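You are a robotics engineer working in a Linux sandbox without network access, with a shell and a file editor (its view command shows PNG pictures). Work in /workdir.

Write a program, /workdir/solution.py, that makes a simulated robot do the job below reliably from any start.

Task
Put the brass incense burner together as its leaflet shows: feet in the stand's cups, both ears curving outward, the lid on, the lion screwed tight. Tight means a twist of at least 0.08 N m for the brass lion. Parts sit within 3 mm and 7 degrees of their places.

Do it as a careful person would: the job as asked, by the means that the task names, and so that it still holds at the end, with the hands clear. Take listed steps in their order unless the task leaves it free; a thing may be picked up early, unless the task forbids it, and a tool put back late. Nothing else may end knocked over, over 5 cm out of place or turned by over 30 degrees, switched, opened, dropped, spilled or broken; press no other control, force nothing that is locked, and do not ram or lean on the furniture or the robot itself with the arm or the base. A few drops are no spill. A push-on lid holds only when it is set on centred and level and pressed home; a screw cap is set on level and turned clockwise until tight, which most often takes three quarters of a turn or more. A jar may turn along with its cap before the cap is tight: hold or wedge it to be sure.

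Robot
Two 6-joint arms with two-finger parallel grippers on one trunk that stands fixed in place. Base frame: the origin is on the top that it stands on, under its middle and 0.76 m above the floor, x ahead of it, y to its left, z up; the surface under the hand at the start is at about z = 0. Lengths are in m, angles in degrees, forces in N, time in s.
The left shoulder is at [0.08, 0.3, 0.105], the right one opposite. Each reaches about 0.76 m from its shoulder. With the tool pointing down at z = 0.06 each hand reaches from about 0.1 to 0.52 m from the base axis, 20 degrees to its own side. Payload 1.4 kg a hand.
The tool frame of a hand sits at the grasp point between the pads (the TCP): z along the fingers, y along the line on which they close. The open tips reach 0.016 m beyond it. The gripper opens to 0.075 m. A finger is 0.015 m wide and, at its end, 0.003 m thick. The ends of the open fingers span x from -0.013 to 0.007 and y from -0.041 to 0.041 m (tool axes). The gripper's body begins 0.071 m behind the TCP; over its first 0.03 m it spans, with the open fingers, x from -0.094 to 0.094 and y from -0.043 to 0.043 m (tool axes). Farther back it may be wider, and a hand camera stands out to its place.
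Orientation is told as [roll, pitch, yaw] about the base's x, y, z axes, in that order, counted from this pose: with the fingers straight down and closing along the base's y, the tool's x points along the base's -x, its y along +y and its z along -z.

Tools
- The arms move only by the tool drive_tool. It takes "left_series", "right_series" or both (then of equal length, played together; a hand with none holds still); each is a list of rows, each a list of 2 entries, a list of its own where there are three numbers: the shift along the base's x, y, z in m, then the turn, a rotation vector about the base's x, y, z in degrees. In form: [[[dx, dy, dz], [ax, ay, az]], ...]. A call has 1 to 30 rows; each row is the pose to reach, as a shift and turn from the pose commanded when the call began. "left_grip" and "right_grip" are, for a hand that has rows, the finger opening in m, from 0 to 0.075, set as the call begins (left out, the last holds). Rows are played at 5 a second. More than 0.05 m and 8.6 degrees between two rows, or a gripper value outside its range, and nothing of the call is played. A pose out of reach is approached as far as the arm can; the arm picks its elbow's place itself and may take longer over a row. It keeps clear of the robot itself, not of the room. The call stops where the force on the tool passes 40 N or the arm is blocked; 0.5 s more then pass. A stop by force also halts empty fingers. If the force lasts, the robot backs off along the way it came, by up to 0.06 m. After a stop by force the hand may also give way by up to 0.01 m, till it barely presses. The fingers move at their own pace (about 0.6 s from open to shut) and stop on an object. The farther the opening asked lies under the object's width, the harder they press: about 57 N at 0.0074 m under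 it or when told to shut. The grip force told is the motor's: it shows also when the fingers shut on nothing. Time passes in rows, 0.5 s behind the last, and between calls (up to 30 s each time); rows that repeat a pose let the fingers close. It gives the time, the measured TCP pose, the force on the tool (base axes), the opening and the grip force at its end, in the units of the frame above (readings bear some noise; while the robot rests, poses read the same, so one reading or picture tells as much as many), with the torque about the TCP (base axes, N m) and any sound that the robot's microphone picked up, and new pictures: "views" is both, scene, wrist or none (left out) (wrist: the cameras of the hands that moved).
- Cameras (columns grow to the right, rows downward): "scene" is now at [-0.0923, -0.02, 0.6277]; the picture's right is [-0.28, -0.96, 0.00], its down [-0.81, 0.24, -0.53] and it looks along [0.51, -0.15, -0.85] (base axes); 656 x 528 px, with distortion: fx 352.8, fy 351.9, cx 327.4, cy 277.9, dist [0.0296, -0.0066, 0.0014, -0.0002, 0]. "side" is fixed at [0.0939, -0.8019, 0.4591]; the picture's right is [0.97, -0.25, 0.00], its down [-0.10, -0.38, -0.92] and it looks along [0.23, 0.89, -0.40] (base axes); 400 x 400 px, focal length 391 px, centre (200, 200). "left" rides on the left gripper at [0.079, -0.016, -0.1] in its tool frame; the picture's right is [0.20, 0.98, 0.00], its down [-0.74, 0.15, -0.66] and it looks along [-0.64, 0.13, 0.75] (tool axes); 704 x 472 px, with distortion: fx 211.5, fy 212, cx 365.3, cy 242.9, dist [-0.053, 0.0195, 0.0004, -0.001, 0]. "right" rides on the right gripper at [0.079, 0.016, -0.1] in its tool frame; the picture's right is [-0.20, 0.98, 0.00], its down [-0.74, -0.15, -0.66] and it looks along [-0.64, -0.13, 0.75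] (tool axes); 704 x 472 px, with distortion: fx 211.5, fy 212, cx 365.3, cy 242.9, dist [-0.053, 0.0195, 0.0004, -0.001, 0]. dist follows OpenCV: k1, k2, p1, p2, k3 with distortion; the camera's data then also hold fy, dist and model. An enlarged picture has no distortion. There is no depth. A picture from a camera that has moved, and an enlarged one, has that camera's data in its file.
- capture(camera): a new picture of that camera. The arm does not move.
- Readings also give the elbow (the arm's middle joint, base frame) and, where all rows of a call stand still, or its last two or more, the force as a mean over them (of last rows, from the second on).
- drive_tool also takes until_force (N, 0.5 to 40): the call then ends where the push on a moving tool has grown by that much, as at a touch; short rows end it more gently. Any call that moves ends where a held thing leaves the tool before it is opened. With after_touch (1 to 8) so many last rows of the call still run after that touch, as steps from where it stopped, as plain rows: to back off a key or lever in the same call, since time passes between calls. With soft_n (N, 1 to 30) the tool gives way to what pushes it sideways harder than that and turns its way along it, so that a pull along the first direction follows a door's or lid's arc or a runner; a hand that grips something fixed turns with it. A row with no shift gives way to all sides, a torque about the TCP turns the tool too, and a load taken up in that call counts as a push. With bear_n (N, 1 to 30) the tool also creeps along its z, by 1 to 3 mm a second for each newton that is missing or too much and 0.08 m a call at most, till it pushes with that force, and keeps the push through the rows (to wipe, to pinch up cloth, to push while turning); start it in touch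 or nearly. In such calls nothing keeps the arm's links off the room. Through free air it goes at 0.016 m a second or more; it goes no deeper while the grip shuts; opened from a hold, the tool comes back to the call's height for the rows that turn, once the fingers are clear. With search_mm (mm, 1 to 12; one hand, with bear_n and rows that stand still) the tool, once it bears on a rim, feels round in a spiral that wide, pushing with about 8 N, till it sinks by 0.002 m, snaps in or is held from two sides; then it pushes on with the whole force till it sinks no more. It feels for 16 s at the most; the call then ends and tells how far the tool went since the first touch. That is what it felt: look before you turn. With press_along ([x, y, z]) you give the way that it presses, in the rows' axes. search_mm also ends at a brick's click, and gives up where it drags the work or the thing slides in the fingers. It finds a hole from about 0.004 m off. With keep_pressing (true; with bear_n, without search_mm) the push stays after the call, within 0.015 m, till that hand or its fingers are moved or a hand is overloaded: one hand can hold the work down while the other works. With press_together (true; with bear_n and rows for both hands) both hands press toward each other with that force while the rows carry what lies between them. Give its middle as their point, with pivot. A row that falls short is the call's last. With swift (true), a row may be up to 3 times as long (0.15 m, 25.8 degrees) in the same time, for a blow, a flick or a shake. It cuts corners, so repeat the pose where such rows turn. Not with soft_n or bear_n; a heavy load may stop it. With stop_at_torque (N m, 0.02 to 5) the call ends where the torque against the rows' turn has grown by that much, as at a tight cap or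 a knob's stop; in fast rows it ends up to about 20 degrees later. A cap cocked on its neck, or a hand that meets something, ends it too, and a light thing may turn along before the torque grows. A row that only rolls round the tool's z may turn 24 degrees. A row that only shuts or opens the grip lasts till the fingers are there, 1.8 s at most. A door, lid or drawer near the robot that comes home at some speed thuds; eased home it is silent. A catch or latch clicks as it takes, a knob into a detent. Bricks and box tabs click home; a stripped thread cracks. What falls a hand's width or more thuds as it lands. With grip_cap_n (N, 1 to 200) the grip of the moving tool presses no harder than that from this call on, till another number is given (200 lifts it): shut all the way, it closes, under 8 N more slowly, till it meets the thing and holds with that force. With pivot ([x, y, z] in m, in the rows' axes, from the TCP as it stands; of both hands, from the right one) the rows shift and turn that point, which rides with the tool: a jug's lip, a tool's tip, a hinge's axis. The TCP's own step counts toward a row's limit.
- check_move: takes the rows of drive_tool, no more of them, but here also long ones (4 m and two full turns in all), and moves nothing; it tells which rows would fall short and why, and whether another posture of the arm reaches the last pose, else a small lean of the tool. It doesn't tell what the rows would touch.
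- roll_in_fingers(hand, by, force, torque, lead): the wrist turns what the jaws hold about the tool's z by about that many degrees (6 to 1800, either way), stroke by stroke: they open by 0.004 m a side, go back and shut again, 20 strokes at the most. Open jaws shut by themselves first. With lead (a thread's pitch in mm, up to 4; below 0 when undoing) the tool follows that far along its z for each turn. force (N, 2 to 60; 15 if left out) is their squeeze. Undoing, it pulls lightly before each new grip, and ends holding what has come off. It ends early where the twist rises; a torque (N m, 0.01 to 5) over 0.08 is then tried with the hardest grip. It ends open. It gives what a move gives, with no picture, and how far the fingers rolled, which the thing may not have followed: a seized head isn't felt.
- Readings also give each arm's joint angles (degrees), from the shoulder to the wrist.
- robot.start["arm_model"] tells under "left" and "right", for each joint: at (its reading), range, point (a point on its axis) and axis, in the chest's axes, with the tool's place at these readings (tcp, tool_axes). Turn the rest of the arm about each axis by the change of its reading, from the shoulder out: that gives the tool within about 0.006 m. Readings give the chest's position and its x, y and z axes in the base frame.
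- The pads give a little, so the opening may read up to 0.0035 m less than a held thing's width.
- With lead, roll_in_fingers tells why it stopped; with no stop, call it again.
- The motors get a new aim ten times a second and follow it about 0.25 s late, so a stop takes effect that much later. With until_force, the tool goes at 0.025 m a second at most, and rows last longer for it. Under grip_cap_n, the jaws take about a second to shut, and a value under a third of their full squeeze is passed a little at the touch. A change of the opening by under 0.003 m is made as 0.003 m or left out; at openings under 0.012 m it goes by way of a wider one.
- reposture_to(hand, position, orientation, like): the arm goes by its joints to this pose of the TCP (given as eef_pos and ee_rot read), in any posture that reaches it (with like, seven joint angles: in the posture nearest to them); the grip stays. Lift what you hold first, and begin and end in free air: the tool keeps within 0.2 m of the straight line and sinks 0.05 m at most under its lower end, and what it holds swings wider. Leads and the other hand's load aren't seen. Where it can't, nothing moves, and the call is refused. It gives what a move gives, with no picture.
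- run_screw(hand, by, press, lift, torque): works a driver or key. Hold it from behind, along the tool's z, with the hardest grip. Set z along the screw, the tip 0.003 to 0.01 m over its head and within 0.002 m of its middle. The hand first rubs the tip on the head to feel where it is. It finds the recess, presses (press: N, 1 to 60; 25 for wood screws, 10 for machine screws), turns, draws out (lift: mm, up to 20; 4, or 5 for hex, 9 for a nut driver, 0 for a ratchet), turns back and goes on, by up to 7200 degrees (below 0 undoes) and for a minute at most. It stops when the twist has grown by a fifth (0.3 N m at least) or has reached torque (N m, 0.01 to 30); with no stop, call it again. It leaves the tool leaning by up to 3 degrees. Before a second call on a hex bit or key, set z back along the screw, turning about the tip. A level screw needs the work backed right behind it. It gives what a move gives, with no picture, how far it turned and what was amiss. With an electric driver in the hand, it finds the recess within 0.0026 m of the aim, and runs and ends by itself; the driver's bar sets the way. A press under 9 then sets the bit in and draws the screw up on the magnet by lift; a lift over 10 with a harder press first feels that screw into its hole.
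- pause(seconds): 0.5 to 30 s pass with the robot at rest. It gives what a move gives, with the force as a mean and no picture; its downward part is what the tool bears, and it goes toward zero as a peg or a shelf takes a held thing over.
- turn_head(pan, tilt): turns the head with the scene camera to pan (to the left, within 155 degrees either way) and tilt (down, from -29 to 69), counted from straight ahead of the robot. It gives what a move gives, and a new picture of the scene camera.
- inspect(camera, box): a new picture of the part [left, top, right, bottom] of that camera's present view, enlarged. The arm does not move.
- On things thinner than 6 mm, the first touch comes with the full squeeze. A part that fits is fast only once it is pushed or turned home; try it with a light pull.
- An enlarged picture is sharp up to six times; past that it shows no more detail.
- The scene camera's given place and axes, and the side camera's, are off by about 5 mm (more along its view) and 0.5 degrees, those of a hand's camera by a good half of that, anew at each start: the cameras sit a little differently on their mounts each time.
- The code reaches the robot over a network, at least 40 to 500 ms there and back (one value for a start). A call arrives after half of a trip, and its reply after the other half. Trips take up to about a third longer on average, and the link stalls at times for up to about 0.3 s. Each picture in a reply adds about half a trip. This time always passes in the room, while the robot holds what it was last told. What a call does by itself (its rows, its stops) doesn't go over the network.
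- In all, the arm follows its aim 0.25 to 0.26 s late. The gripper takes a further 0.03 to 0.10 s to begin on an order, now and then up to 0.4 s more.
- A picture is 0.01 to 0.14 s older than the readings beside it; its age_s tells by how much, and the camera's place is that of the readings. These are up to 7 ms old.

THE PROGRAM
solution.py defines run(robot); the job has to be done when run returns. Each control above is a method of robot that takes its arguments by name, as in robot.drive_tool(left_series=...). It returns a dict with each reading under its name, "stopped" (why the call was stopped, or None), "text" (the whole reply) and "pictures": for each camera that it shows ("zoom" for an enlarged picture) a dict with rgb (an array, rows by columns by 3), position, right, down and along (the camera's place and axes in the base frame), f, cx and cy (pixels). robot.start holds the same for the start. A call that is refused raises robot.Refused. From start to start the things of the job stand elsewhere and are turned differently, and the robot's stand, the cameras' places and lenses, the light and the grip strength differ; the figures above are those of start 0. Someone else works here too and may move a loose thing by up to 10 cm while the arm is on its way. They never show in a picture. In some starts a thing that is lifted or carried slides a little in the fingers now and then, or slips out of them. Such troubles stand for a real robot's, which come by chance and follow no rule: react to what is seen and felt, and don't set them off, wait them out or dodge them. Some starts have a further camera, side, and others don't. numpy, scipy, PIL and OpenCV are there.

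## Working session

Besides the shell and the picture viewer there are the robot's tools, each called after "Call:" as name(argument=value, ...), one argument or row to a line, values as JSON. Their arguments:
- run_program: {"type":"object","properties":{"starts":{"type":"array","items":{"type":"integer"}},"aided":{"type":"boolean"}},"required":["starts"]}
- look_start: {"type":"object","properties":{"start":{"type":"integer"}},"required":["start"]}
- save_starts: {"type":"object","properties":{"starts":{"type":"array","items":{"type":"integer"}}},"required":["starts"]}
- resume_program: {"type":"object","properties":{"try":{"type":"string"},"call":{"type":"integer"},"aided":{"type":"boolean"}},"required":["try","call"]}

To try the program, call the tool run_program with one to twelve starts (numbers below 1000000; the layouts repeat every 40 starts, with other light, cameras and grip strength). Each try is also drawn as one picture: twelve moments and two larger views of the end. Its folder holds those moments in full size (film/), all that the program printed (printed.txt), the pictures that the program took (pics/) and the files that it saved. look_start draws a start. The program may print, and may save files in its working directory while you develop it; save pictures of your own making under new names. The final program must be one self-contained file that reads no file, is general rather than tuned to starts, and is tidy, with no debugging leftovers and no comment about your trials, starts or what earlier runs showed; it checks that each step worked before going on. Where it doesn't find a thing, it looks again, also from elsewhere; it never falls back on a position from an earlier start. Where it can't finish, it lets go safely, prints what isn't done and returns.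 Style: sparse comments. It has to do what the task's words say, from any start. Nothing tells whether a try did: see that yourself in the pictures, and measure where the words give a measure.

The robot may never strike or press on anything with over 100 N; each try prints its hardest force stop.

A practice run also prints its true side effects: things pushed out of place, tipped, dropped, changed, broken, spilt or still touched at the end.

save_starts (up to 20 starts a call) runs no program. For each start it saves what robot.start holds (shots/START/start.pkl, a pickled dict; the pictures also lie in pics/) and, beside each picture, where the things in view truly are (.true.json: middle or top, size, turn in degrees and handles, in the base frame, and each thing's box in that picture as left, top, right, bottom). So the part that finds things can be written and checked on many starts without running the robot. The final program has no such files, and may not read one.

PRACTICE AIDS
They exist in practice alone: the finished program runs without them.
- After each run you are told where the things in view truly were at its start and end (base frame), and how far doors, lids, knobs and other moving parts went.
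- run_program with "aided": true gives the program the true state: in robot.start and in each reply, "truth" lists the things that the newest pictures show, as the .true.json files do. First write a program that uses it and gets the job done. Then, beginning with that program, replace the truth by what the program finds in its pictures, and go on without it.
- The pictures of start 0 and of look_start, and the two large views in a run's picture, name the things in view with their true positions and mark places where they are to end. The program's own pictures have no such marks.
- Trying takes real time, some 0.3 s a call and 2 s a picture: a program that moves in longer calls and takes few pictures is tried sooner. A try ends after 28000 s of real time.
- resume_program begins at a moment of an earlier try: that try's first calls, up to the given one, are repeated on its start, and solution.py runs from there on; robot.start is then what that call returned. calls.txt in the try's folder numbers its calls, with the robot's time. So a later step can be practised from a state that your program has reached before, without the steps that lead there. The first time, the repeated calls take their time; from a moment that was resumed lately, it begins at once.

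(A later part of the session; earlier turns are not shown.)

```bash
cd /workdir/dev && cat src/50_table.py src/55_paths.py src/60_plan.py
```

```text
# ---------------------------------------------------------------- what is where

TURN_STEP = {"bowl": 15, "block": 12, "ear": 12, "lion": 20, "stand": 360, "lid": 360}
WORK_AREA = np.array(list(itertools.product((0.05, 0.62), (-0.38, 0.32), (0, 0.1))))
WELL_SEEN = 0.42


def turned(degrees):
    return pose(axes=rot(EZ * degrees * DEG))


class Part(Body):
    """A thing of the job. It rests on the table, is held, or is seated on a carrier."""

    def __init__(self, kind):
        super().__init__(None, SHAPES[kind])
        self.kind, self.carrier, self.seat, self.sure = kind, None, None, False

    @property
    def middle(self):
        return apply(self.T, self.shape.middle)

    def play(self):
        """How far it may lie off its seat."""
        return doubt(0.5, 1, 2, 3) if self.kind == "ear" else doubt(0.7, 1, 0.7, 0.1 if self.kind == "lid" else 2)

    def suppose(self, T, xy=2, yaw=2):
        """Expects it to rest about there."""
        level = self.kind not in ("ear", "lion") and T[2, 2] > 0.999
        yaw = 0.1 if level and self.kind == "lid" else yaw
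        if level and self.carrier is None:
            T = pose([*T[:2, 3], 0], rot(EZ * yaw_of(T)))
        if self.carrier:
            self.expect(T, doubt(xy + 3, 3, 3, yaw + 3))
        else:
            self.expect(T, doubt(xy, 0.3, 0.15, yaw) if level else doubt(xy, 1.2, 3, yaw))


class Table:
    """The parts, as the cameras find them."""

    def __init__(self, robot):
        self.robot = robot
        self.arms = [Arm(robot, side) for side in ("left", "right")]
        picture = robot.start["pictures"]["scene"]
        self.head = Body(camera_pose(picture), None, doubt(0.1, 8, 0.6, 0.01))
        self.camera = View(picture, self.head)
        self.parts = [Part(kind) for kind in ("stand", "bowl", "lid", "block", "ear", "ear", "lion")]
        self.stand, self.bowl, self.lid, self.block, *self.ears, self.lion = self.parts
        self.leaflet, self.chart = None, None

    def loose(self, part):
        return part.carrier is None and all(arm.held is not part for arm in self.arms)

    def placed(self):
        return [part for part in self.parts if part.T is not None]

    def burner(self):
        return [self.stand, *(part for part in self.parts if part.carrier)]

    def screens(self):
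        return [screen for arm in self.arms for screen in arm.screens()]

    def links(self, parts):
        return [(part, part.carrier, part.seat, part.play()) for part in parts if part.carrier in parts]

    def fit_burner(self, view, T, blockers):
        """Fits the stand with all that sits on it, starting from a pose of the stand."""
        parts = self.burner()
        for part in parts:
            part.suppose(part.carrier.T @ part.seat if part.carrier else T, 5, 6)
        support = fit([view], parts, parts, blockers, (5, 2.5, 1.2), self.links(parts))
        return np.mean([support.get((view, part), 0) for part in parts[:2]])

    def candidates(self, chart, part):
        if part is self.stand and self.bowl.carrier:
            cloud = np.vstack([apply(inv(part.T) @ member.T, member.shape.cloud) for member in self.burner()])
            whole = types.SimpleNamespace(cloud=cloud, middle=cloud.mean(0), tone="brass")
            return [T for _, T in chart.search(whole, [turned(yaw) for yaw in range(0, 360, 15)], 6)]
        poses = [resting(part.kind, down, yaw=yaw * DEG) for down in RESTS[part.kind]
                 for yaw in range(0, 360, TURN_STEP[part.kind] if down == UPRIGHT else min(TURN_STEP[part.kind], 20))]
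        found = [T for _, T in chart.search(part.shape, poses, 8 if len(RESTS[part.kind]) > 2 else 3)]
        if part is self.stand:
            return [T @ turned(yaw) for T in found[:2] for yaw in range(0, 120, 12)]
        if part.kind == "ear" and self.block.T is not None:
            found += [self.block.T @ pose([x, 0, 0.028]) @ turned(yaw) for x in (-0.035, 0.035) for yaw in (90, -90)]
        return found

    def judge(self, view, chart, part, T, blockers):
        """Fits a part from this pose on. Returns how well edges and colours bear it out."""
        if part is self.stand:
            return self.fit_burner(view, T, blockers), chart.match(part.shape, part.T, 0)[0] if not self.bowl.carrier else 1
        part.suppose(T, 5, 8)
        support = fit([view], [part], [part], blockers, (5, 2.5, 1.2)).get((view, part), 0)
        return support, chart.match(part.shape, part.T, 0)[0]

    def find(self, view, wanted):
        """Confirms or searches the wanted parts in one view. Those that it finds become sure."""
        chart, screens = Chart(view), self.screens()
        chart.cover_leaflet(self.leaflet)

        def blockers():
            return screens + [p for p in self.placed() if p.sure]

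        def accept(part):
            for member in self.burner() if part is self.stand else [part]:
                member.sure = True
                if member is not self.block:
                    chart.cover(member)

        def good(support, colour):
            return support > WELL_SEEN and colour > 0.35 and support + colour > 1.05

        for part in self.placed():
            if part not in wanted and part.carrier is None:
                accept(part)
        for part in wanted:
            before = [(p, p.T) for p in self.placed()]
            if part.T is not None and good(*self.judge(view, chart, part, part.T, blockers())):
                accept(part)
            else:
                for p, T in before:
                    p.T = T
        for part in (part for part in wanted if not part.sure):
            before, results = [(p, p.T) for p in self.parts], []
            for T in self.candidates(chart, part):
                if all(np.linalg.norm(apply(T, part.shape.middle) - p.middle) > 0.02 for p in self.placed() if p.sure):
                    results.append((self.judge(view, chart, part, T, blockers()), part.T))
            best = max(results, key=lambda r: sum(r[0]), default=None)
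            if best and good(*best[0]):
                self.judge(view, chart, part, best[1], blockers())
                accept(part)
            else:
                for p, T in before:
                    p.T = T
        return chart

    def overview(self):
        """Goes over the whole table with the scene camera."""
        for arm in self.arms:
            arm.expect()
        view = View(mosaic(self.robot, box_round(self.camera, WORK_AREA), self.camera.size), self.head)
        first = self.leaflet is None
        if first:
            whole = self.robot.capture(camera="scene")["pictures"]["scene"]
            self.leaflet = Body(leaflet_in(View(whole, self.head)), SHAPES["leaflet"])
        wanted = [part for part in self.parts if self.loose(part)]
        for part in wanted:
            part.sure = False
        if first:
            self.find(view, wanted[:3])
            upright = [part for part in wanted[:3] if part.sure]
            for part in upright:
                part.suppose(part.T, 10, 3)
            fit([view], upright, [*upright, self.head], spans=(3, 1.5, 1.2))
            self.leaflet.T = leaflet_in(View(whole, self.head))
        self.chart = self.find(view, wanted)

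    def zoom(self, name, camera, points):
        box = box_round(camera, points, camera.size / 6)
        if box:
            return View(self.robot.inspect(camera=name, box=box)["pictures"]["zoom"], camera.body, camera.mount)

    def look(self, arm, subjects, focus=None, grip=None):
        """Measures hand, load and subjects against each other, with the hand's camera and the scene camera.

        grip is the doubt about the load's place in the hand."""
        for each in self.arms:
            each.expect()
        bodies = [*subjects, arm.held] if arm.held else [*subjects]
        points = np.vstack([apply(p.T, p.shape.hull) for p in bodies]) if focus is None else focus
        points = np.vstack([points + margin for margin in 0.008 * np.vstack([np.eye(3), -np.eye(3)])])
        wrist, scene = self.zoom(arm.side, arm.camera, points), self.zoom("scene", self.camera, points)
        views = [view for view in (wrist, scene) if view]
        blockers, before = [*self.placed(), *self.screens()], [(p, p.T) for p in bodies]
        for attempt in range(2):
            arm.hand.T, links = arm.hand.expected, self.links(subjects)
            for part, T in before:
                part.suppose(T, 2 + 3 * attempt, 2 + 4 * attempt)
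                if not self.loose(part) and not part.carrier:
                    part.expect(T, doubt(100, 100, 50, 50) if part is arm.held else doubt(4, 4, 2, 2))
            if arm.held:
                slack = doubt(0.7, 0.7, 1, 1) if grip is None else grip
                links.append((arm.held, arm.hand, arm.hold, slack + attempt * doubt(3, 3, 8, 8)))
            if wrist and not arm.held and (attempt or not arm.calibrated):
                aim(wrist, subjects, blockers, 3 if arm.calibrated else 8)
            spans = (10, 6, 3, 1.5, 1) if attempt or not arm.calibrated else (5, 2.5, 1.2, 0.8)
            support = fit(views, bodies, [arm.hand, *bodies], blockers, spans, links)
            seen = [max(support.get((view, part), 0) for view in views) for part in (bodies[0], bodies[-1 if arm.held else 0])]
            tied = [support.get((wrist, part), 0) for part in subjects] + [support.get((scene, arm.held), 0)]
            if min(seen) > WELL_SEEN and (not subjects or max(tied) > WELL_SEEN):
                arm.learn()
                if arm.held:
                    arm.hold = inv(arm.hand.T) @ arm.held.T
                return
        for part, T in before:
            part.T = T
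        raise Trouble(f"the {bodies[0].kind} is not where it was expected")


# ---------------------------------------------------------------- moving among things

POST = Shape([rod([0, 0, 0], [0, 0, 600], 48), rod([0, 0, 0], [0, 0, 30], 66)], spacing=8)
ARM_FOOT = Shape([rod([0, 0, 0], [0, 0, 130], 55), box(0, 0, 0, 10, 38, 102)], spacing=8)
FAR = 0.03


class Room:
    """The surfaces that an arm has to keep off."""

    def __init__(self, bodies):
        cloud = np.vstack([apply(body.T, body.shape.cloud) for body in bodies])
        self.fine, self.coarse = (cKDTree(points, balanced_tree=False) for points in (cloud, thinned(cloud, 0.007)))

    def gap(self, centres, radii, far=FAR):
        """The least distance of sets of balls from the surfaces, up to far."""
        least = np.full(centres.shape[:-2], far)
        for tree, group in ((self.fine, radii < 0.005), (self.coarse, radii >= 0.005)):
            if group.any():
                found = tree.query(centres[..., group, :], distance_upper_bound=radii[group].max() + far)[0]
                least = np.minimum(least, (found - radii[group]).min(-1))
        return least


class Cell(Table):
    """The table with the two arms that move over it."""

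    def __init__(self, robot):
        super().__init__(robot)
        self.fixtures = [Body(np.eye(4), POST), *(Body(pose([*arm.chain.base[:2], 0]), ARM_FOOT) for arm in self.arms)]

    def obstacles(self, *but):
        held = [arm.held for arm in self.arms]
        things = [*self.placed(), self.leaflet] if self.leaflet else []
        return [body for body in things if body not in but and body not in held] + self.fixtures

    def clearance(self, arm, path, gap, room):
        """How near the arm and its load come to the table or anything on it, at each posture of a path."""
        hands, radii = np.array([arm.true(q) for q in path]), arm.radii
        centres = arm.bulk(np.array(path), hands, gap)
        if arm.held:
            load = apply(hands @ arm.hold, arm.held.shape.sparse)
            centres, radii = np.concatenate([centres, load], 1), np.r_[radii, np.zeros(load.shape[1])]
        return np.minimum(room.gap(centres, radii), (centres[..., 2] - radii).min(1))

    def routes(self, arm, goal):
        yield []
        ends = [arm.true(q) for q in (arm.q, goal)]
        for reach in (1, 0.36, 0.27):
            for height in (0.08, 0.12, 0.16, 0.2, 0.24, 0.28):
                stops = []
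                for T in ends:
                    out = T[:3, 3] - [*arm.chain.base[:2], T[2, 3]]
                    inward = out * min(reach / np.linalg.norm(out) - 1, 0)
                    stops.append(arm.eased(shifted(T, inward + EZ * max(height - T[2, 3], 0))))
                if not np.isnan(stops).any() and height > min(T[2, 3] for T in ends):
                    yield stops
        high = [arm.tucked(arm.bearing(apply(T, arm.chain.wrist))) for T in ends]
        lifted = [arm.eased(shifted(T, 0.07 * EZ)) for T in ends]
        yield high
        if not np.isnan(lifted).any():
            yield [lifted[0], *high, lifted[1]]

    def travel(self, arm, goal, gap=None):
        """Takes the first route to these joint angles that keeps clear of everything."""
        if np.isnan(goal).any():
            raise Trouble("a pose is out of reach")
        arm.expect()
        room, width, pace = Room(self.obstacles()), max(arm.gap, gap or 0), 0.6 if arm.held else 1
        ends = np.array([arm.chain.fk(q)[:3, 3] for q in (arm.q, goal)])
        at_ends, best = self.clearance(arm, [arm.q, goal], width, room), (-0.012, None)
        for stops in self.routes(arm, goal):
            path = []
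            for a, b in zip([arm.q, *stops], [*stops, goal]):
                length = np.linalg.norm(arm.chain.fk(a)[:3, 3] - arm.chain.fk(b)[:3, 3])
                path += between(a, b, int(max(length / 0.025, np.abs(a - b).max() / (5 * DEG)) / pace) + 1)
            away = np.linalg.norm(np.array([arm.chain.fk(q)[:3, 3] for q in path])[:, None] - ends, axis=2)
            needed = np.minimum((at_ends + 0.1 * away - MM).min(1), 0.02)
            worst = (self.clearance(arm, path, width, room) - needed).min()
            best = max(best, (worst, path), key=lambda b: b[0])
            if worst >= 0:
                break
        if best[1] is None:
            raise Trouble("no clear way for the arm")
        arm.follow(best[1], grip=gap)
        if np.abs(arm.q - goal).max() > 5 * DEG:
            arm.resync()
            raise Trouble(f"the {arm.side} arm did not get there")

    def slide(self, arm, T, step=0.006, **options):
        """Moves the hand in a straight line."""
        start = arm.true(arm.q)
        way = offset(T, start)
        n = int(max(np.linalg.norm(way[:3]) / step, np.linalg.norm(way[3:]) / (4 * DEG))) + 1
        path = [arm.joints_for(nudge(start, way * k / n)) for k in range(1, n + 1)]
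        if (arm.chain.room(np.array(path)) < 0).any():
            raise Trouble("a pose is out of reach")
        arm.follow(path, **options)
        return path[-1]

    def park(self, *arms):
        for arm in arms:
            if np.abs(arm.q - arm.parking).max() > 5 * DEG:
                self.travel(arm, arm.parking)

    def calibrate(self, arm):
        """Finds the hand's camera against the fingers, then the hand against the table."""
        bearing = np.clip(arm.bearing(self.stand.T[:3, 3]), -70 * DEG, 70 * DEG)
        for swing, radius, height, tilt in ((0, 0.2, 0.22, 20), (-0.45, 0.24, 0.2, 25)):
            self.travel(arm, arm.tucked(bearing - swing * arm.outward, radius, height, tilt), OPEN)
            arm.expect()
            if not swing:
                fingers = Body(np.eye(4), fingers_shape(arm.gap / MM))
                camera = Body(arm.camera.mount, None, doubt(3.5, 3.5, 0.05, 0.05))
                view = self.zoom(arm.side, arm.camera, apply(arm.hand.T, fingers.shape.cloud[
                    fingers.shape.cloud[:, 2] > -0.03] * 1.2))
                view.body, view.mount = camera, np.eye(4)
                if max(fit([view], [fingers], [camera], [Body(np.eye(4), PALM)], (7, 4, 2, 1)).values()) > 0.3:
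                    arm.camera.mount = camera.T
            self.look(arm, [*self.burner(), *(p for p in (self.bowl, self.lid) if self.loose(p) and p.sure)])
            arm.calibrated = True


# ---------------------------------------------------------------- choosing grips

Move = collections.namedtuple("Move", "cost arm hand width opening target direct")
APPROACH, HOVER = 0.06, 0.04


def pinches(kind):
    """Where a part can be pinched: spot, closing axis, width, opening, how far up the pads it goes, cost."""
    if kind == "ear":
        flats = ((0, 9, 0), (1.1, 25, 7.4), (5.1, 40, 23.5), (13.2, 52.5, 42))
        return ([((18, 0, 58), EY, 30, 50, 7, 0), ((20.5, 0, 56.8), EY, 30, 50, 10.5, 0.6)]
                + [((x, 0, z), rot(EY * lean * DEG) @ EX, 11, 36, 10, 1) for x, z, lean in flats])
    rings = {"bowl": [(98.5, 58, 75, 7)], "lid": [(38, 21.6, 44, 8.5)], "lion": [(9.5, 24, 56, 10), (4, 24, 56, 10)]}
    return [((0, 0, height), rot(EZ * turn * DEG) @ EX, *rest, 0)
            for height, *rest in rings[kind] for turn in range(0, 180, 12)]


class Grips:
    """The poses, in a part's frame, at which the fingers shut on it at a pinch and nowhere else."""

    def __init__(self, kind):
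        cloud, found = thinned(SHAPES[kind].cloud, SHAPES[kind].radius / 18), []
        for spot, axis, width, opening, depth, cost in pinches(kind):
            for y, tilt in itertools.product((unit(axis), -unit(axis)), range(-180, 180, 8)):
                z = rot(y * tilt * DEG) @ unit(y * y[2] - EZ)
                if z[2] > {"bowl": -0.6, "lid": -0.4, "lion": 0.2}.get(kind, 0.6):
                    continue
                axes = np.c_[np.cross(y, z), y, z]
                hand = pose((spot - axes @ [1, 0, depth]) * MM, axes)
                x, side, deep = apply(inv(hand), cloud).T / MM
                far, inner, _ = finger_section(deep)
                jut = np.where((deep < 16) & (x < 6.3) & (x > far), np.abs(side) - inner - width / 2, 0).max()
                if jut < (3 if width == 11 else 1.3) and deep.min() > -50:
                    found.append((hand, width * MM, opening * MM, cost + max(jut - 1.3, 0)))
        self.hands, self.widths, self.openings, self.costs = map(np.array, zip(*found))


grips_of = functools.cache(Grips)


def backed(hand, distance):
    """The hand drawn back and up from a grip."""
    return shifted(hand, distance * unit(0.5 * EZ - hand[..., :3, 2]))


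class Stage:
    """Poses of a part, and what it costs each arm to take it up or set it down there with each grip."""

    def __init__(self, arms, part, poses, bodies, costs=0, rise=HOVER):
        self.arms, self.part, self.grips, self.bodies = arms, part, grips_of(part.kind), bodies
        self.poses, self.checked, self.rise = np.array(poses), set(), rise
        self.costs = np.full((len(arms), len(poses), len(self.grips.hands)), np.inf)
        k, n = np.nonzero(self.poses[:, 2, :3] @ self.grips.hands[:, :3, 2].T < 0.2)
        hands = self.poses[k] @ self.grips.hands[n]
        for a, arm in enumerate(arms):
            usual = arm.eased(heading_pose([*self.poses[0, :2, 3], 0.1], arm.bearing(self.poses[0, :3, 3]), 20 * DEG))
            to_readings = np.eye(4) if np.isnan(usual).any() else arm.chain.fk(usual) @ inv(arm.true(usual))
            self.costs[a, k, n] = np.max([arm.strain(arm.chain.ik(to_readings @ T)) for T in (
                hands, backed(hands, APPROACH), shifted(hands, rise * EZ))], 0)
        self.costs += np.reshape(costs, (-1, 1))

    def room(self):
        return Room(self.bodies)

    def check(self, k):
        """Adds the cost of coming near things at one of the poses."""
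        self.checked.add(k)
        itself = Room([Body(self.poses[k], self.part.shape)])
        for a, arm in enumerate(self.arms):
            n = np.flatnonzero(np.isfinite(self.costs[a, k]))
            hands, openings = self.poses[k] @ self.grips.hands[n], self.grips.openings[n]
            spare = np.full(len(n), 0.015)
            for back, up in ((0, 0), (0.015, 0), (0.035, 0), (APPROACH, 0), (0, self.rise)):
                live = spare > 0.002
                T = shifted(backed(hands[live], back), up * EZ)
                centres = arm.bulk(np.nan_to_num(arm.chain.ik(T)), T, openings[live])
                gaps = [spare[live], self.room.gap(centres, arm.radii, 0.015) - 0.1 * (back + up),
                        (centres[..., 2] - arm.radii + 0.01 * (arm.radii < 0.003) * (centres[..., 2] > 0.003)).min(1)]
                if not up:
                    gaps.append(4 * itself.gap(centres, arm.radii, 0.004))
                spare[live] = np.min(gaps, 0)
            self.costs[a, k, n] += np.where(spare > 0.002, (np.maximum(0.012 - spare, 0) / 0.005) ** 2, np.inf)


def cheapest(stages):
    """The first of the cheapest moves that take a part through these stages, or None."""
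    grips = stages[0].grips
    while True:
        ahead, choices = np.zeros(len(stages[-1].poses)), []
        for here, there in reversed(list(zip(stages, stages[1:]))):
            arrive = there.costs + ahead[:, None]
            total = np.moveaxis(here.costs + arrive.min(1)[:, None] + grips.costs, 1, 0).reshape(len(here.poses), -1)
            ahead = total.min(1)
            choices.insert(0, (total.argmin(1), arrive.argmin(1)))
        visits, holds = [int(ahead.argmin())], []
        if np.isinf(ahead[visits[0]]):
            return None
        for hold, onward in choices:
            holds.append(divmod(hold[visits[-1]], len(grips.hands)))
            visits.append(int(onward[holds[-1]]))
        unchecked = [(stage, k) for stage, k in zip(stages, visits) if k not in stage.checked]
        if not unchecked:
            a, n = holds[0]
            return Move(ahead[visits[0]], stages[0].arms[a], grips.hands[n], grips.widths[n], grips.openings[n],
                        stages[1].poses[visits[1]], len(stages) == 2)
        Stage.check(*unchecked[0])
```

```bash
cd /workdir/dev && cat src/65_steps.py src/70_handle.py src/80_screw.py exp/dbg.py exp/e8.py exp/e9.py
```

```text
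# ---------------------------------------------------------------- planning the assembly

SEATS = {"bowl": [pose([0, 0, 26.5 * MM]) @ turned(yaw) for yaw in (0, 120, 240)],
         "ear": [turned(yaw) @ pose([SOCKET_OUT * MM, 0, SOCKET_TOP * MM]) for yaw in (0, 180)],
         "lid": [pose([0, 0, (NECK_TOP - 6.8) * MM]) @ turned(yaw) for yaw in range(0, 360, 30)],
         "lion": [pose([0, 0, KNOB_TOP * MM]) @ turned(yaw) for yaw in range(0, 360, 10)]}


class Planner(Cell):
    """Works out how each part gets to its seat, by way of the table where one grip will not do."""

    def carrier_of(self, part):
        return {"bowl": self.stand, "lion": self.lid}.get(part.kind, self.bowl)

    def free_seats(self, part):
        taken = [p.seat for p in self.parts if p.kind == part.kind and p.carrier and p is not part]
        return [seat for seat in SEATS[part.kind] if not any(seat is other for other in taken)]

    def spots(self, part, count=14):
        """Bare places on the table with room round them, well spread."""
        places = self.chart.places[::5, ::5].reshape(-1, 2)
        own = np.linalg.norm(self.chart.places - part.middle[:2], axis=2) < part.shape.radius + 0.01
        bare = cv2.blur((self.chart.bare | own).astype(np.float32), (41, 41))[::5, ::5].ravel() > 0.85
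        others = np.vstack([apply(body.T, body.shape.sparse)[:, :2] for body in self.obstacles(part)])
        on_table = np.vstack([others, *(p.middle[:2] for p in self.placed())])
        walls = ConvexHull(on_table).equations
        space = np.minimum(cKDTree(others).query(places)[0] - part.shape.radius,
                           np.linalg.norm(places - self.stand.T[:2, 3], axis=1) - 0.13)
        space[~bare | ((places @ walls[:, :2].T + walls[:, 2]).max(1) > -0.03) | (places[:, 0] < 0.13)] = 0
        chosen = []
        while len(chosen) < count and space.max() > 0.015:
            chosen.append((places[space.argmax()], space.max()))
            space[np.linalg.norm(places - chosen[-1][0], axis=1) < 0.05] = 0
        return chosen

    def plan(self, part, goals, now, later):
        """The next move toward one of the goals. now and later are the things in the way at the first and last move."""
        start, end = Stage(self.arms, part, [part.T], now), Stage(self.arms, part, goals, later)
        best = cheapest([start, end])
        if best and best.cost < 5:
            return best
        rests = RESTS[part.kind][:4 if part.kind == "ear" else 1 if part.kind != "lion" else 3]
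        stops = [(resting(part.kind, down, xy, yaw * DEG), 4 + max(0.05 - space, 0) / 0.02)
                 for xy, space in self.spots(part) for down in rests for yaw in range(0, 360, 20)]
        if stops:
            table = Stage(self.arms, part, [T for T, _ in stops], [*now, *later], [cost / 2 for _, cost in stops])
            for stages in ([start, table, end], [start, table, table, end]):
                move = cheapest(stages)
                if move and (not best or move.cost < best.cost):
                    best = move
                if best:
                    break
        return best


# ---------------------------------------------------------------- taking and setting down

PAD = np.array([1, 0, 8]) * MM
# How deep each part goes into its seat, and how far below its origin it first meets it.
DEPTH = {"bowl": 0.008, "ear": 0.017, "lid": 0.007, "lion": 0.0075}
WEIGHT = {"bowl": 4.0, "ear": 0.7, "lid": 0.8, "lion": 0.7}
TIP = {"bowl": 0, "ear": -0.017, "lid": 0, "lion": 0}


class Hands(Planner):
    """Takes parts up and sets them down."""

    def grasp(self, arm, part, move):
        """Brings the open fingers round a part and shuts them."""
        near = [part, *(p for p in (self.block,) if p.sure and np.linalg.norm(p.middle - part.middle) < 0.07)]
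        self.travel(arm, arm.joints_for(backed(part.T @ move.hand, APPROACH)), move.opening)
        self.look(arm, near)
        self.slide(arm, backed(part.T @ move.hand, 0.025))
        self.look(arm, near)
        arm.settle(self.slide(arm, part.T @ move.hand, 0.004), PAD, 1.2 * MM, 4)
        arm.play([arm.aim] * 2, grip=0)
        if not -0.005 < arm.gap - move.width < 0.004:
            raise Trouble(f"the fingers missed the {part.kind}")
        arm.held, arm.hold = part, inv(move.hand)

    def draw_out(self, arm, ear):
        """Works an ear up out of the block in small steps, so that its tenon does not jam."""
        upright = pose(ear.T[:3, 3], rot(EZ * yaw_of(ear.T)))
        for height in np.arange(0, 0.022, 0.003):
            tenon = shifted(upright, (height - 0.01) * EZ)
            rocks = [(ROCK * np.sin(t), ROCK * np.sin(2 * t), 0) for t in np.arange(9) * np.pi / 4] if ROCK else [(0,0,0)]
            arm.follow([arm.joints_for(tenon @ pose(axes=rot(rock)) @ pose(0.01 * EZ) @ inv(arm.hold)) for rock in rocks],
                       learn=False)
            log('   draw %.0f'%(height/MM),offset(arm.true(arm.q)@arm.hold,upright)/U); truth(self,('block',))

    def pick(self, arm, part, move):
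        self.grasp(arm, part, move)
        arm.weight, arm.weight_at = WEIGHT[part.kind], apply(arm.hold, part.shape.middle)
        if part.kind == "ear" and part.T[2, 2] > 0.9:
            self.draw_out(arm, part)
        self.slide(arm, shifted(arm.true(arm.q), HOVER * EZ), 0.004, learn=False)
        self.look(arm, [], grip=doubt(1.5, 1.5, 3, 3))

    def release(self, arm, opening):
        arm.expect()
        arm.weight = 0
        arm.play([arm.q + arm.lead(arm.q)] * 2)
        arm.play([arm.aim] * 2, grip=opening)
        arm.held = None
        self.slide(arm, backed(arm.true(arm.q), APPROACH))

    def align(self, arm, carrier, seat, height):
        """Holds the load this high over its seat, by sight."""
        part, tip = arm.held, TIP[arm.held.kind] * EZ
        subjects = [carrier, *(p for p in self.burner() if p is not carrier)]
        for _ in range(5):
            self.look(arm, subjects, np.vstack([apply(p.T, p.shape.hull) for p in (part, carrier)]))
            goal = shifted(carrier.T @ seat, height * EZ)
            miss = apply(goal, tip) - apply(part.T, tip)
            log('   align',miss/MM,offset(goal,part.T)[3:]/DEG)
            if np.hypot(*miss[:2]) < 0.8 * MM and abs(miss[2]) < 2 * MM and np.linalg.norm(offset(goal, part.T)[3:]) < 1.5 * DEG:
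                return
            q = arm.joints_for(goal @ inv(arm.hold))
            if np.linalg.norm(miss) > 3 * MM:
                self.slide(arm, goal @ inv(arm.hold))
            arm.settle(q, apply(arm.hold, tip), 0.6 * MM, 4)

    def seat(self, arm, seat, opening):
        part = arm.held
        carrier, depth = self.carrier_of(part), DEPTH[part.kind]
        self.travel(arm, arm.joints_for(shifted(carrier.T @ seat, HOVER * EZ) @ inv(arm.hold)))
        self.align(arm, carrier, seat, depth + 0.005)
        goal = carrier.T @ seat
        for height in (*np.arange(depth, 0, -0.004), 0, -0.002, -0.004):
            self.slide(arm, shifted(goal, height * EZ) @ inv(arm.hold), 0.002, learn=False)
            log('   lower %.1f'%(height/MM),offset(arm.true(arm.q)@arm.hold,goal)/U,'F',arm.reply[arm.side+'_ft_force'],arm.reply.get('sound'))
        self.look(arm, [carrier, *(p for p in self.burner() if p is not carrier)])
        log('   seated',offset(part.T,carrier.T@seat)/U)
        self.release(arm, opening)
        part.carrier, part.seat = carrier, seat
        self.look(arm, [part, *(p for p in self.burner() if p is not part)])
        log('   after',offset(part.T,carrier.T@seat)/U)


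# ---------------------------------------------------------------- screwing the lion on

Sweep = collections.namedtuple("Sweep", "arm tilt low high entry")
WINDOW, SWING_GAP = 24 * DEG, 0.06


class Screwing(Hands):
    """The wrists cannot point straight down at the lion, so a leaning hand swings round it stroke by stroke."""

    def round_lion(self, heading, tilt):
        """The hand's pose with the lion's base between the fingertips."""
        height = (self.lion.T[2, 3] - self.lid.T[2, 3]) + 0.007
        return heading_pose(apply(self.lid.T, height * EZ), heading, tilt) @ pose(-np.array([1, 0, 10]) * MM)

    def sweeps(self):
        """The ranges of heading through which a hand can swing round the lion."""
        room, found = Room(self.obstacles(self.lion, self.lid)), []
        for arm, tilt in itertools.product(self.arms, np.radians([37, 44, 51, 58])):
            headings = arm.bearing(self.lion.middle) + np.radians(np.arange(-96, 97, 3))
            free = []
            for back in (0, APPROACH):
                path = np.array([arm.joints_for(backed(self.round_lion(h, tilt), back)) for h in headings])
                fine = np.isfinite(arm.strain(path))
                if fine.any():
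                    fine[fine] = self.clearance(arm, path[fine], SWING_GAP, room) > 0.004
                free.append(fine)
            for run in np.split(np.arange(len(headings)), np.flatnonzero(np.diff(free[0])) + 1):
                entries = run[free[0][run] & free[1][run]]
                if len(entries):
                    found.append(Sweep(arm, tilt, headings[run[0]], headings[run[-1]], headings[entries[len(entries) // 2]]))
        return found

    def stroke_start(self, sweep):
        """The farthest heading from which the fingers pass the lion's snout and tail."""
        off = wrap(sweep.high + np.pi / 2 - yaw_of(self.lion.T), np.pi)
        return sweep.high if abs(off) <= WINDOW else sweep.high - (off - WINDOW) % np.pi

    def swing(self, sweep, start, end, **options):
        headings = between(start, end, int(abs(end - start) / (4 * DEG)) + 1)
        path = np.array([sweep.arm.joints_for(self.round_lion(h, sweep.tilt)) for h in headings])
        if (sweep.arm.chain.room(path) < 0).any():
            raise Trouble("a pose is out of reach")
        sweep.arm.follow(list(path), **options)
        return path[-1]

    def watch_lion(self, arm):
        self.look(arm, [self.lid, self.lion, self.bowl, *(ear for ear in self.ears if ear.carrier)],
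                  np.vstack([apply(p.T, p.shape.hull) for p in (self.lid, self.lion)]))
        self.lion.seat = pose([0, 0, (inv(self.lid.T) @ self.lion.T)[2, 3]]) @ turned(yaw_of(inv(self.lid.T) @ self.lion.T) / DEG)


# ---- development only
import pickle, time, os
from PIL import Image
np.set_printoptions(precision=1,suppress=True,linewidth=200)
U=np.r_[[MM]*3,[DEG]*3]; LOGF=open('log.txt','w'); COUNT=[0]; CELL=[None]
def log(*a):
    t=max(x.reply['t'] for x in CELL[0].arms) if CELL[0] else 0
    print('%4.0f'%t,*a,file=LOGF,flush=True)
def overlay(view,bodies,blockers):
    im=view.rgb.copy()
    for b in bodies:
        P,a,o,_=view.contour(b,list(bodies)+[x for x in blockers if x not in bodies],250)
        for (u,v),oo in zip(view.project(P).round().astype(int),o): im[v,u:u+2]=(0,255,255) if oo else (255,0,255)
    return im
_fit=fit; LAST={}
def fit(views,bodies,free,blockers=(),*a,**k):
    r=_fit(views,bodies,free,blockers,*a,**k); LAST.update(views=views,bodies=bodies,blockers=blockers,r=r,ims=None)
    if LAST.get('on'): LAST['ims']=[overlay(v,bodies,blockers) for v in views]; LAST['n']=LAST.get('n',0)+1
    return r
_look=Table.look
def look(self,arm,subjects,*a,**k):
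    CELL[0]=self; LAST.update(on=True,n=0); COUNT[0]+=1; S0=(subjects or [arm.held])[0]; T0=S0.T; h0=arm.hold; ok='FAIL'; t0=time.process_time()
    try:
        r=_look(self,arm,subjects,*a,**k); ok='ok'; return r
    finally:
        LAST['on']=False; vs=LAST['views']
        log(' look',COUNT[0],arm.side[0],ok,'x%d'%LAST['n'],' '.join('%s:%s'%(b.kind,'/'.join('%.2f'%LAST['r'].get((v,b),-1) for v in vs)) for b in LAST['bodies']),'hand',offset(arm.hand.T,arm.hand.expected)/U,'subj',(offset(S0.T,T0)/U)[[0,1,2,5]],*(['hold',offset(arm.hold,h0)/U] if arm.held else []),'%.1fs'%(time.process_time()-t0))
        ims=LAST['ims']; ims[0]=ims[0][::-1,::-1]; M=np.zeros((max(i.shape[0] for i in ims),sum(i.shape[1] for i in ims),3),np.uint8); x=0
        for i in ims: M[:i.shape[0],x:x+i.shape[1]]=i; x+=i.shape[1]
        Image.fromarray(M).save('L%03d.jpg'%COUNT[0],quality=88)
Table.look=look
_over=Table.overview
def overview(self):
    CELL[0]=self; t0=time.process_time(); _over(self)
    log('overview %.1fs'%(time.process_time()-t0),*['%s%s %s d%s'%(p.kind,'' if p.sure else '?',p.middle/MM,np.round(-p.T[2,:3]*10)) for p in self.placed()])
Table.overview=overview

def true_of(reply,name): return [t for t in reply.get('truth',[]) if name in t['name']]
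class Counted:
    def __init__(s,robot,n=0,start=None): s.r,s.n,s.start,s.Refused,s.last=robot,n,start or robot.start,robot.Refused,None
    def __getattr__(s,k):
        f=getattr(s.r,k)
        def call(**kw):
            s.n+=1; s.last=r=f(**kw)
            for key in r:
                if 'sound' in key and r[key]: log('   SOUND',r[key])
            if r.get('stopped'): log('   STOPPED',r['stopped'])
            return r
        return call
ARMKEYS=('errors','unknown','last_seen','sag','band','aim','q','gap','hold','calibrated','weight','weight_at')
def save(c,tag):
    idx=lambda p: None if p is None else c.parts.index(p)
    d=dict(start={k:v for k,v in c.robot.start.items()},n=c.robot.n,head=c.head.T,leaflet=c.leaflet.T,chart=c.chart.__dict__,
      parts=[(p.T,idx(p.carrier),p.seat,p.sure) for p in c.parts],
      arms=[({k:getattr(a,k) for k in ARMKEYS},a.camera.mount,idx(a.held),{k:v for k,v in a.reply.items() if k!='pictures'}) for a in c.arms])
    d['chart']={k:(v.astype(np.float32) if k=='places' else v) for k,v in d['chart'].items() if k!='maps'}
    pickle.dump(d,open('ck_%s.pkl'%tag,'wb')); log('checkpoint',tag,'call',c.robot.n)
def restore(C,robot,path):
    d=pickle.load(open(path,'rb')); rs=Drive.resync; Drive.resync=lambda s:None
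    c=C(Counted(robot,d['n'],d['start'])); Drive.resync=rs; CELL[0]=c
    c.head.T=d['head']; c.leaflet=Body(d['leaflet'],SHAPES['leaflet']); c.chart=Chart.__new__(Chart); c.chart.__dict__.update(d['chart'])
    for p,(T,i,seat,sure) in zip(c.parts,d['parts']):
        p.T,p.carrier,p.sure=T,None if i is None else c.parts[i],sure
        p.seat=seat if seat is None or p.kind=="lion" else min(SEATS[p.kind],key=lambda s:np.abs(s-seat).sum())
    for a,(st,m,h,reply) in zip(c.arms,d['arms']):
        a.__dict__.update(st); a.camera.mount=m; a.held=None if h is None else c.parts[h]; a.reply=reply
    return c
JLOG=open('joints.pkl','wb'); _play=Drive.play
def play(self,aims,*a,**k):
    q0=self.q
    try: _play(self,aims,*a,**k)
    finally:
        r=self.reply; pickle.dump(dict(side=self.side,t=r['t'],q0=q0,aims=aims[-6:],q=self.q,F=np.r_[r[self.side+'_ft_force'],r[self.side+'_torque']],held=getattr(self,'held',None) and self.held.kind,hold=getattr(self,'hold',None),J=self.chain.jacobian(self.q),T=self.chain.fk(self.q),sag=self.sag.copy(),band=self.band.copy()),JLOG); JLOG.flush()
Drive.play=play
def truth(c,names=('lion','lid','bowl','stand')):
    r=c.robot.capture(camera='scene'); T=r.get('truth') or []
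    T=T['things'] if isinstance(T,dict) else T
    log('   truth',*['%s %s %s'%(n,np.array(t['centre'])*1000,(t['yaw'],t['tilt'])) for n in names for t in T if t['name'].endswith(n)])
ROCK=0
def run(robot):
    c=Hands(Counted(robot))
    for a in c.arms:
        a.follow([a.tucked(0),a.parking])
    c.overview()
    for a in c.arms: c.calibrate(a); c.park(a)
    save(c,'cal')
    ob=c.obstacles(c.bowl,*c.ears); starts=[Stage(c.arms,e,[e.T],c.obstacles(e,c.bowl)) for e in c.ears]; sc=[]
    for seat in SEATS['bowl']:
        B=c.stand.T@seat; ends=[Stage(c.arms,c.ears[0],[B@s],ob+[Body(B,SHAPES['bowl'])]) for s in SEATS['ear']]
        M=[[(lambda m:m.cost if m else 20)(cheapest([s,e])) for e in ends] for s in starts]
        sc+=[(M[0][0]+M[1][1],seat,(0,1)),(M[0][1]+M[1][0],seat,(1,0))]; log(np.array(M).ravel())
    _,bs,order=min(sc,key=lambda s:s[0])
    for part,seats in ((c.bowl,[bs]),(c.ears[0],[SEATS['ear'][order[0]]]),(c.ears[1],[SEATS['ear'][order[1]]]),(c.lid,SEATS['lid']),(c.lion,SEATS['lion'])):
        for k in range(3):
            car=c.carrier_of(part); goals=[car.T@s for s in seats]; ob=c.obstacles(part)
            m=cheapest([Stage(c.arms,part,[part.T],ob),Stage(c.arms,part,goals,ob)])
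            if m is None: log('no plan',part.kind); break
            log('==',part.kind,m.arm.side,m.cost)
            seat=seats[int(np.argmin([np.abs(g-m.target).sum() for g in goals]))]
            c.park(*[a for a in c.arms if a is not m.arm])
            try: c.pick(m.arm,part,m)
            except Trouble as e:
                log('trouble',e)
                if m.arm.held: raise
                c.park(m.arm); c.overview(); continue
            c.seat(m.arm,seat,m.opening); save(c,part.kind); break
    c.park(*c.arms); save(c,'lion'); truth(c); log(c.robot.last['text']); log(c.robot.last.keys())
def run(robot):
    c=restore(Screwing,robot,'/workdir/runs/018_start23/ck_lion.pkl')
    c.lion.seat=inv(c.lid.T)@c.lion.T
    sw=c.sweeps()
    for s in sw: log(s.arm.side,np.array(s[1:])/DEG,'stroke %.0f'%((c.stroke_start(s)-s.low)/DEG))
    s=max(sw,key=lambda s:s.high-s.low); arm=s.arm; h=s.entry
    c.travel(arm,arm.joints_for(backed(c.round_lion(h,s.tilt),APPROACH)),SWING_GAP); c.watch_lion(arm)
    c.slide(arm,c.round_lion(h,s.tilt)); c.watch_lion(arm)
    c.swing(s,h,s.low); h=s.low; c.watch_lion(arm)
    for k in range(7):
        h1=c.stroke_start(s); log('stroke',k,(h1-s.low)/DEG)
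        if h1<s.low+5*DEG: break
        c.swing(s,h,h1); c.watch_lion(arm); h=h1
        arm.settle(arm.joints_for(c.round_lion(h,s.tilt)),PAD,.8*MM,4)
        arm.play([arm.aim]*2,grip=0,grip_cap_n=20); log('   gap',arm.gap)
        n=int((h1-s.low)/(36*DEG))+1
        for h2 in between(h1,s.low,n):
            q=c.swing(s,h,h2,push=4); h=h2
            log('   turned %.0f'%((h1-h)/DEG),'lag',(q-arm.q)/DEG,offset(arm.true(arm.q),arm.true(q))/U,'F',arm.reply[arm.side+'_ft_force'],arm.reply[arm.side+'_torque']); truth(c,('lion','lid','bowl'))
        arm.play([arm.aim]*2,grip=SWING_GAP)
        c.lion.T=nudge(c.lion.T,np.r_[0,0,0,0,0,h-h1]); c.lion.seat=inv(c.lid.T)@c.lion.T
        c.watch_lion(arm); log('   lion',c.lion.seat[2,3]/MM-KNOB_TOP,yaw_of(c.lion.T)/DEG); save(c,'s%d'%k)
    c.swing(s,h,s.entry); c.slide(arm,backed(arm.true(arm.q),APPROACH)); c.park(arm)
```

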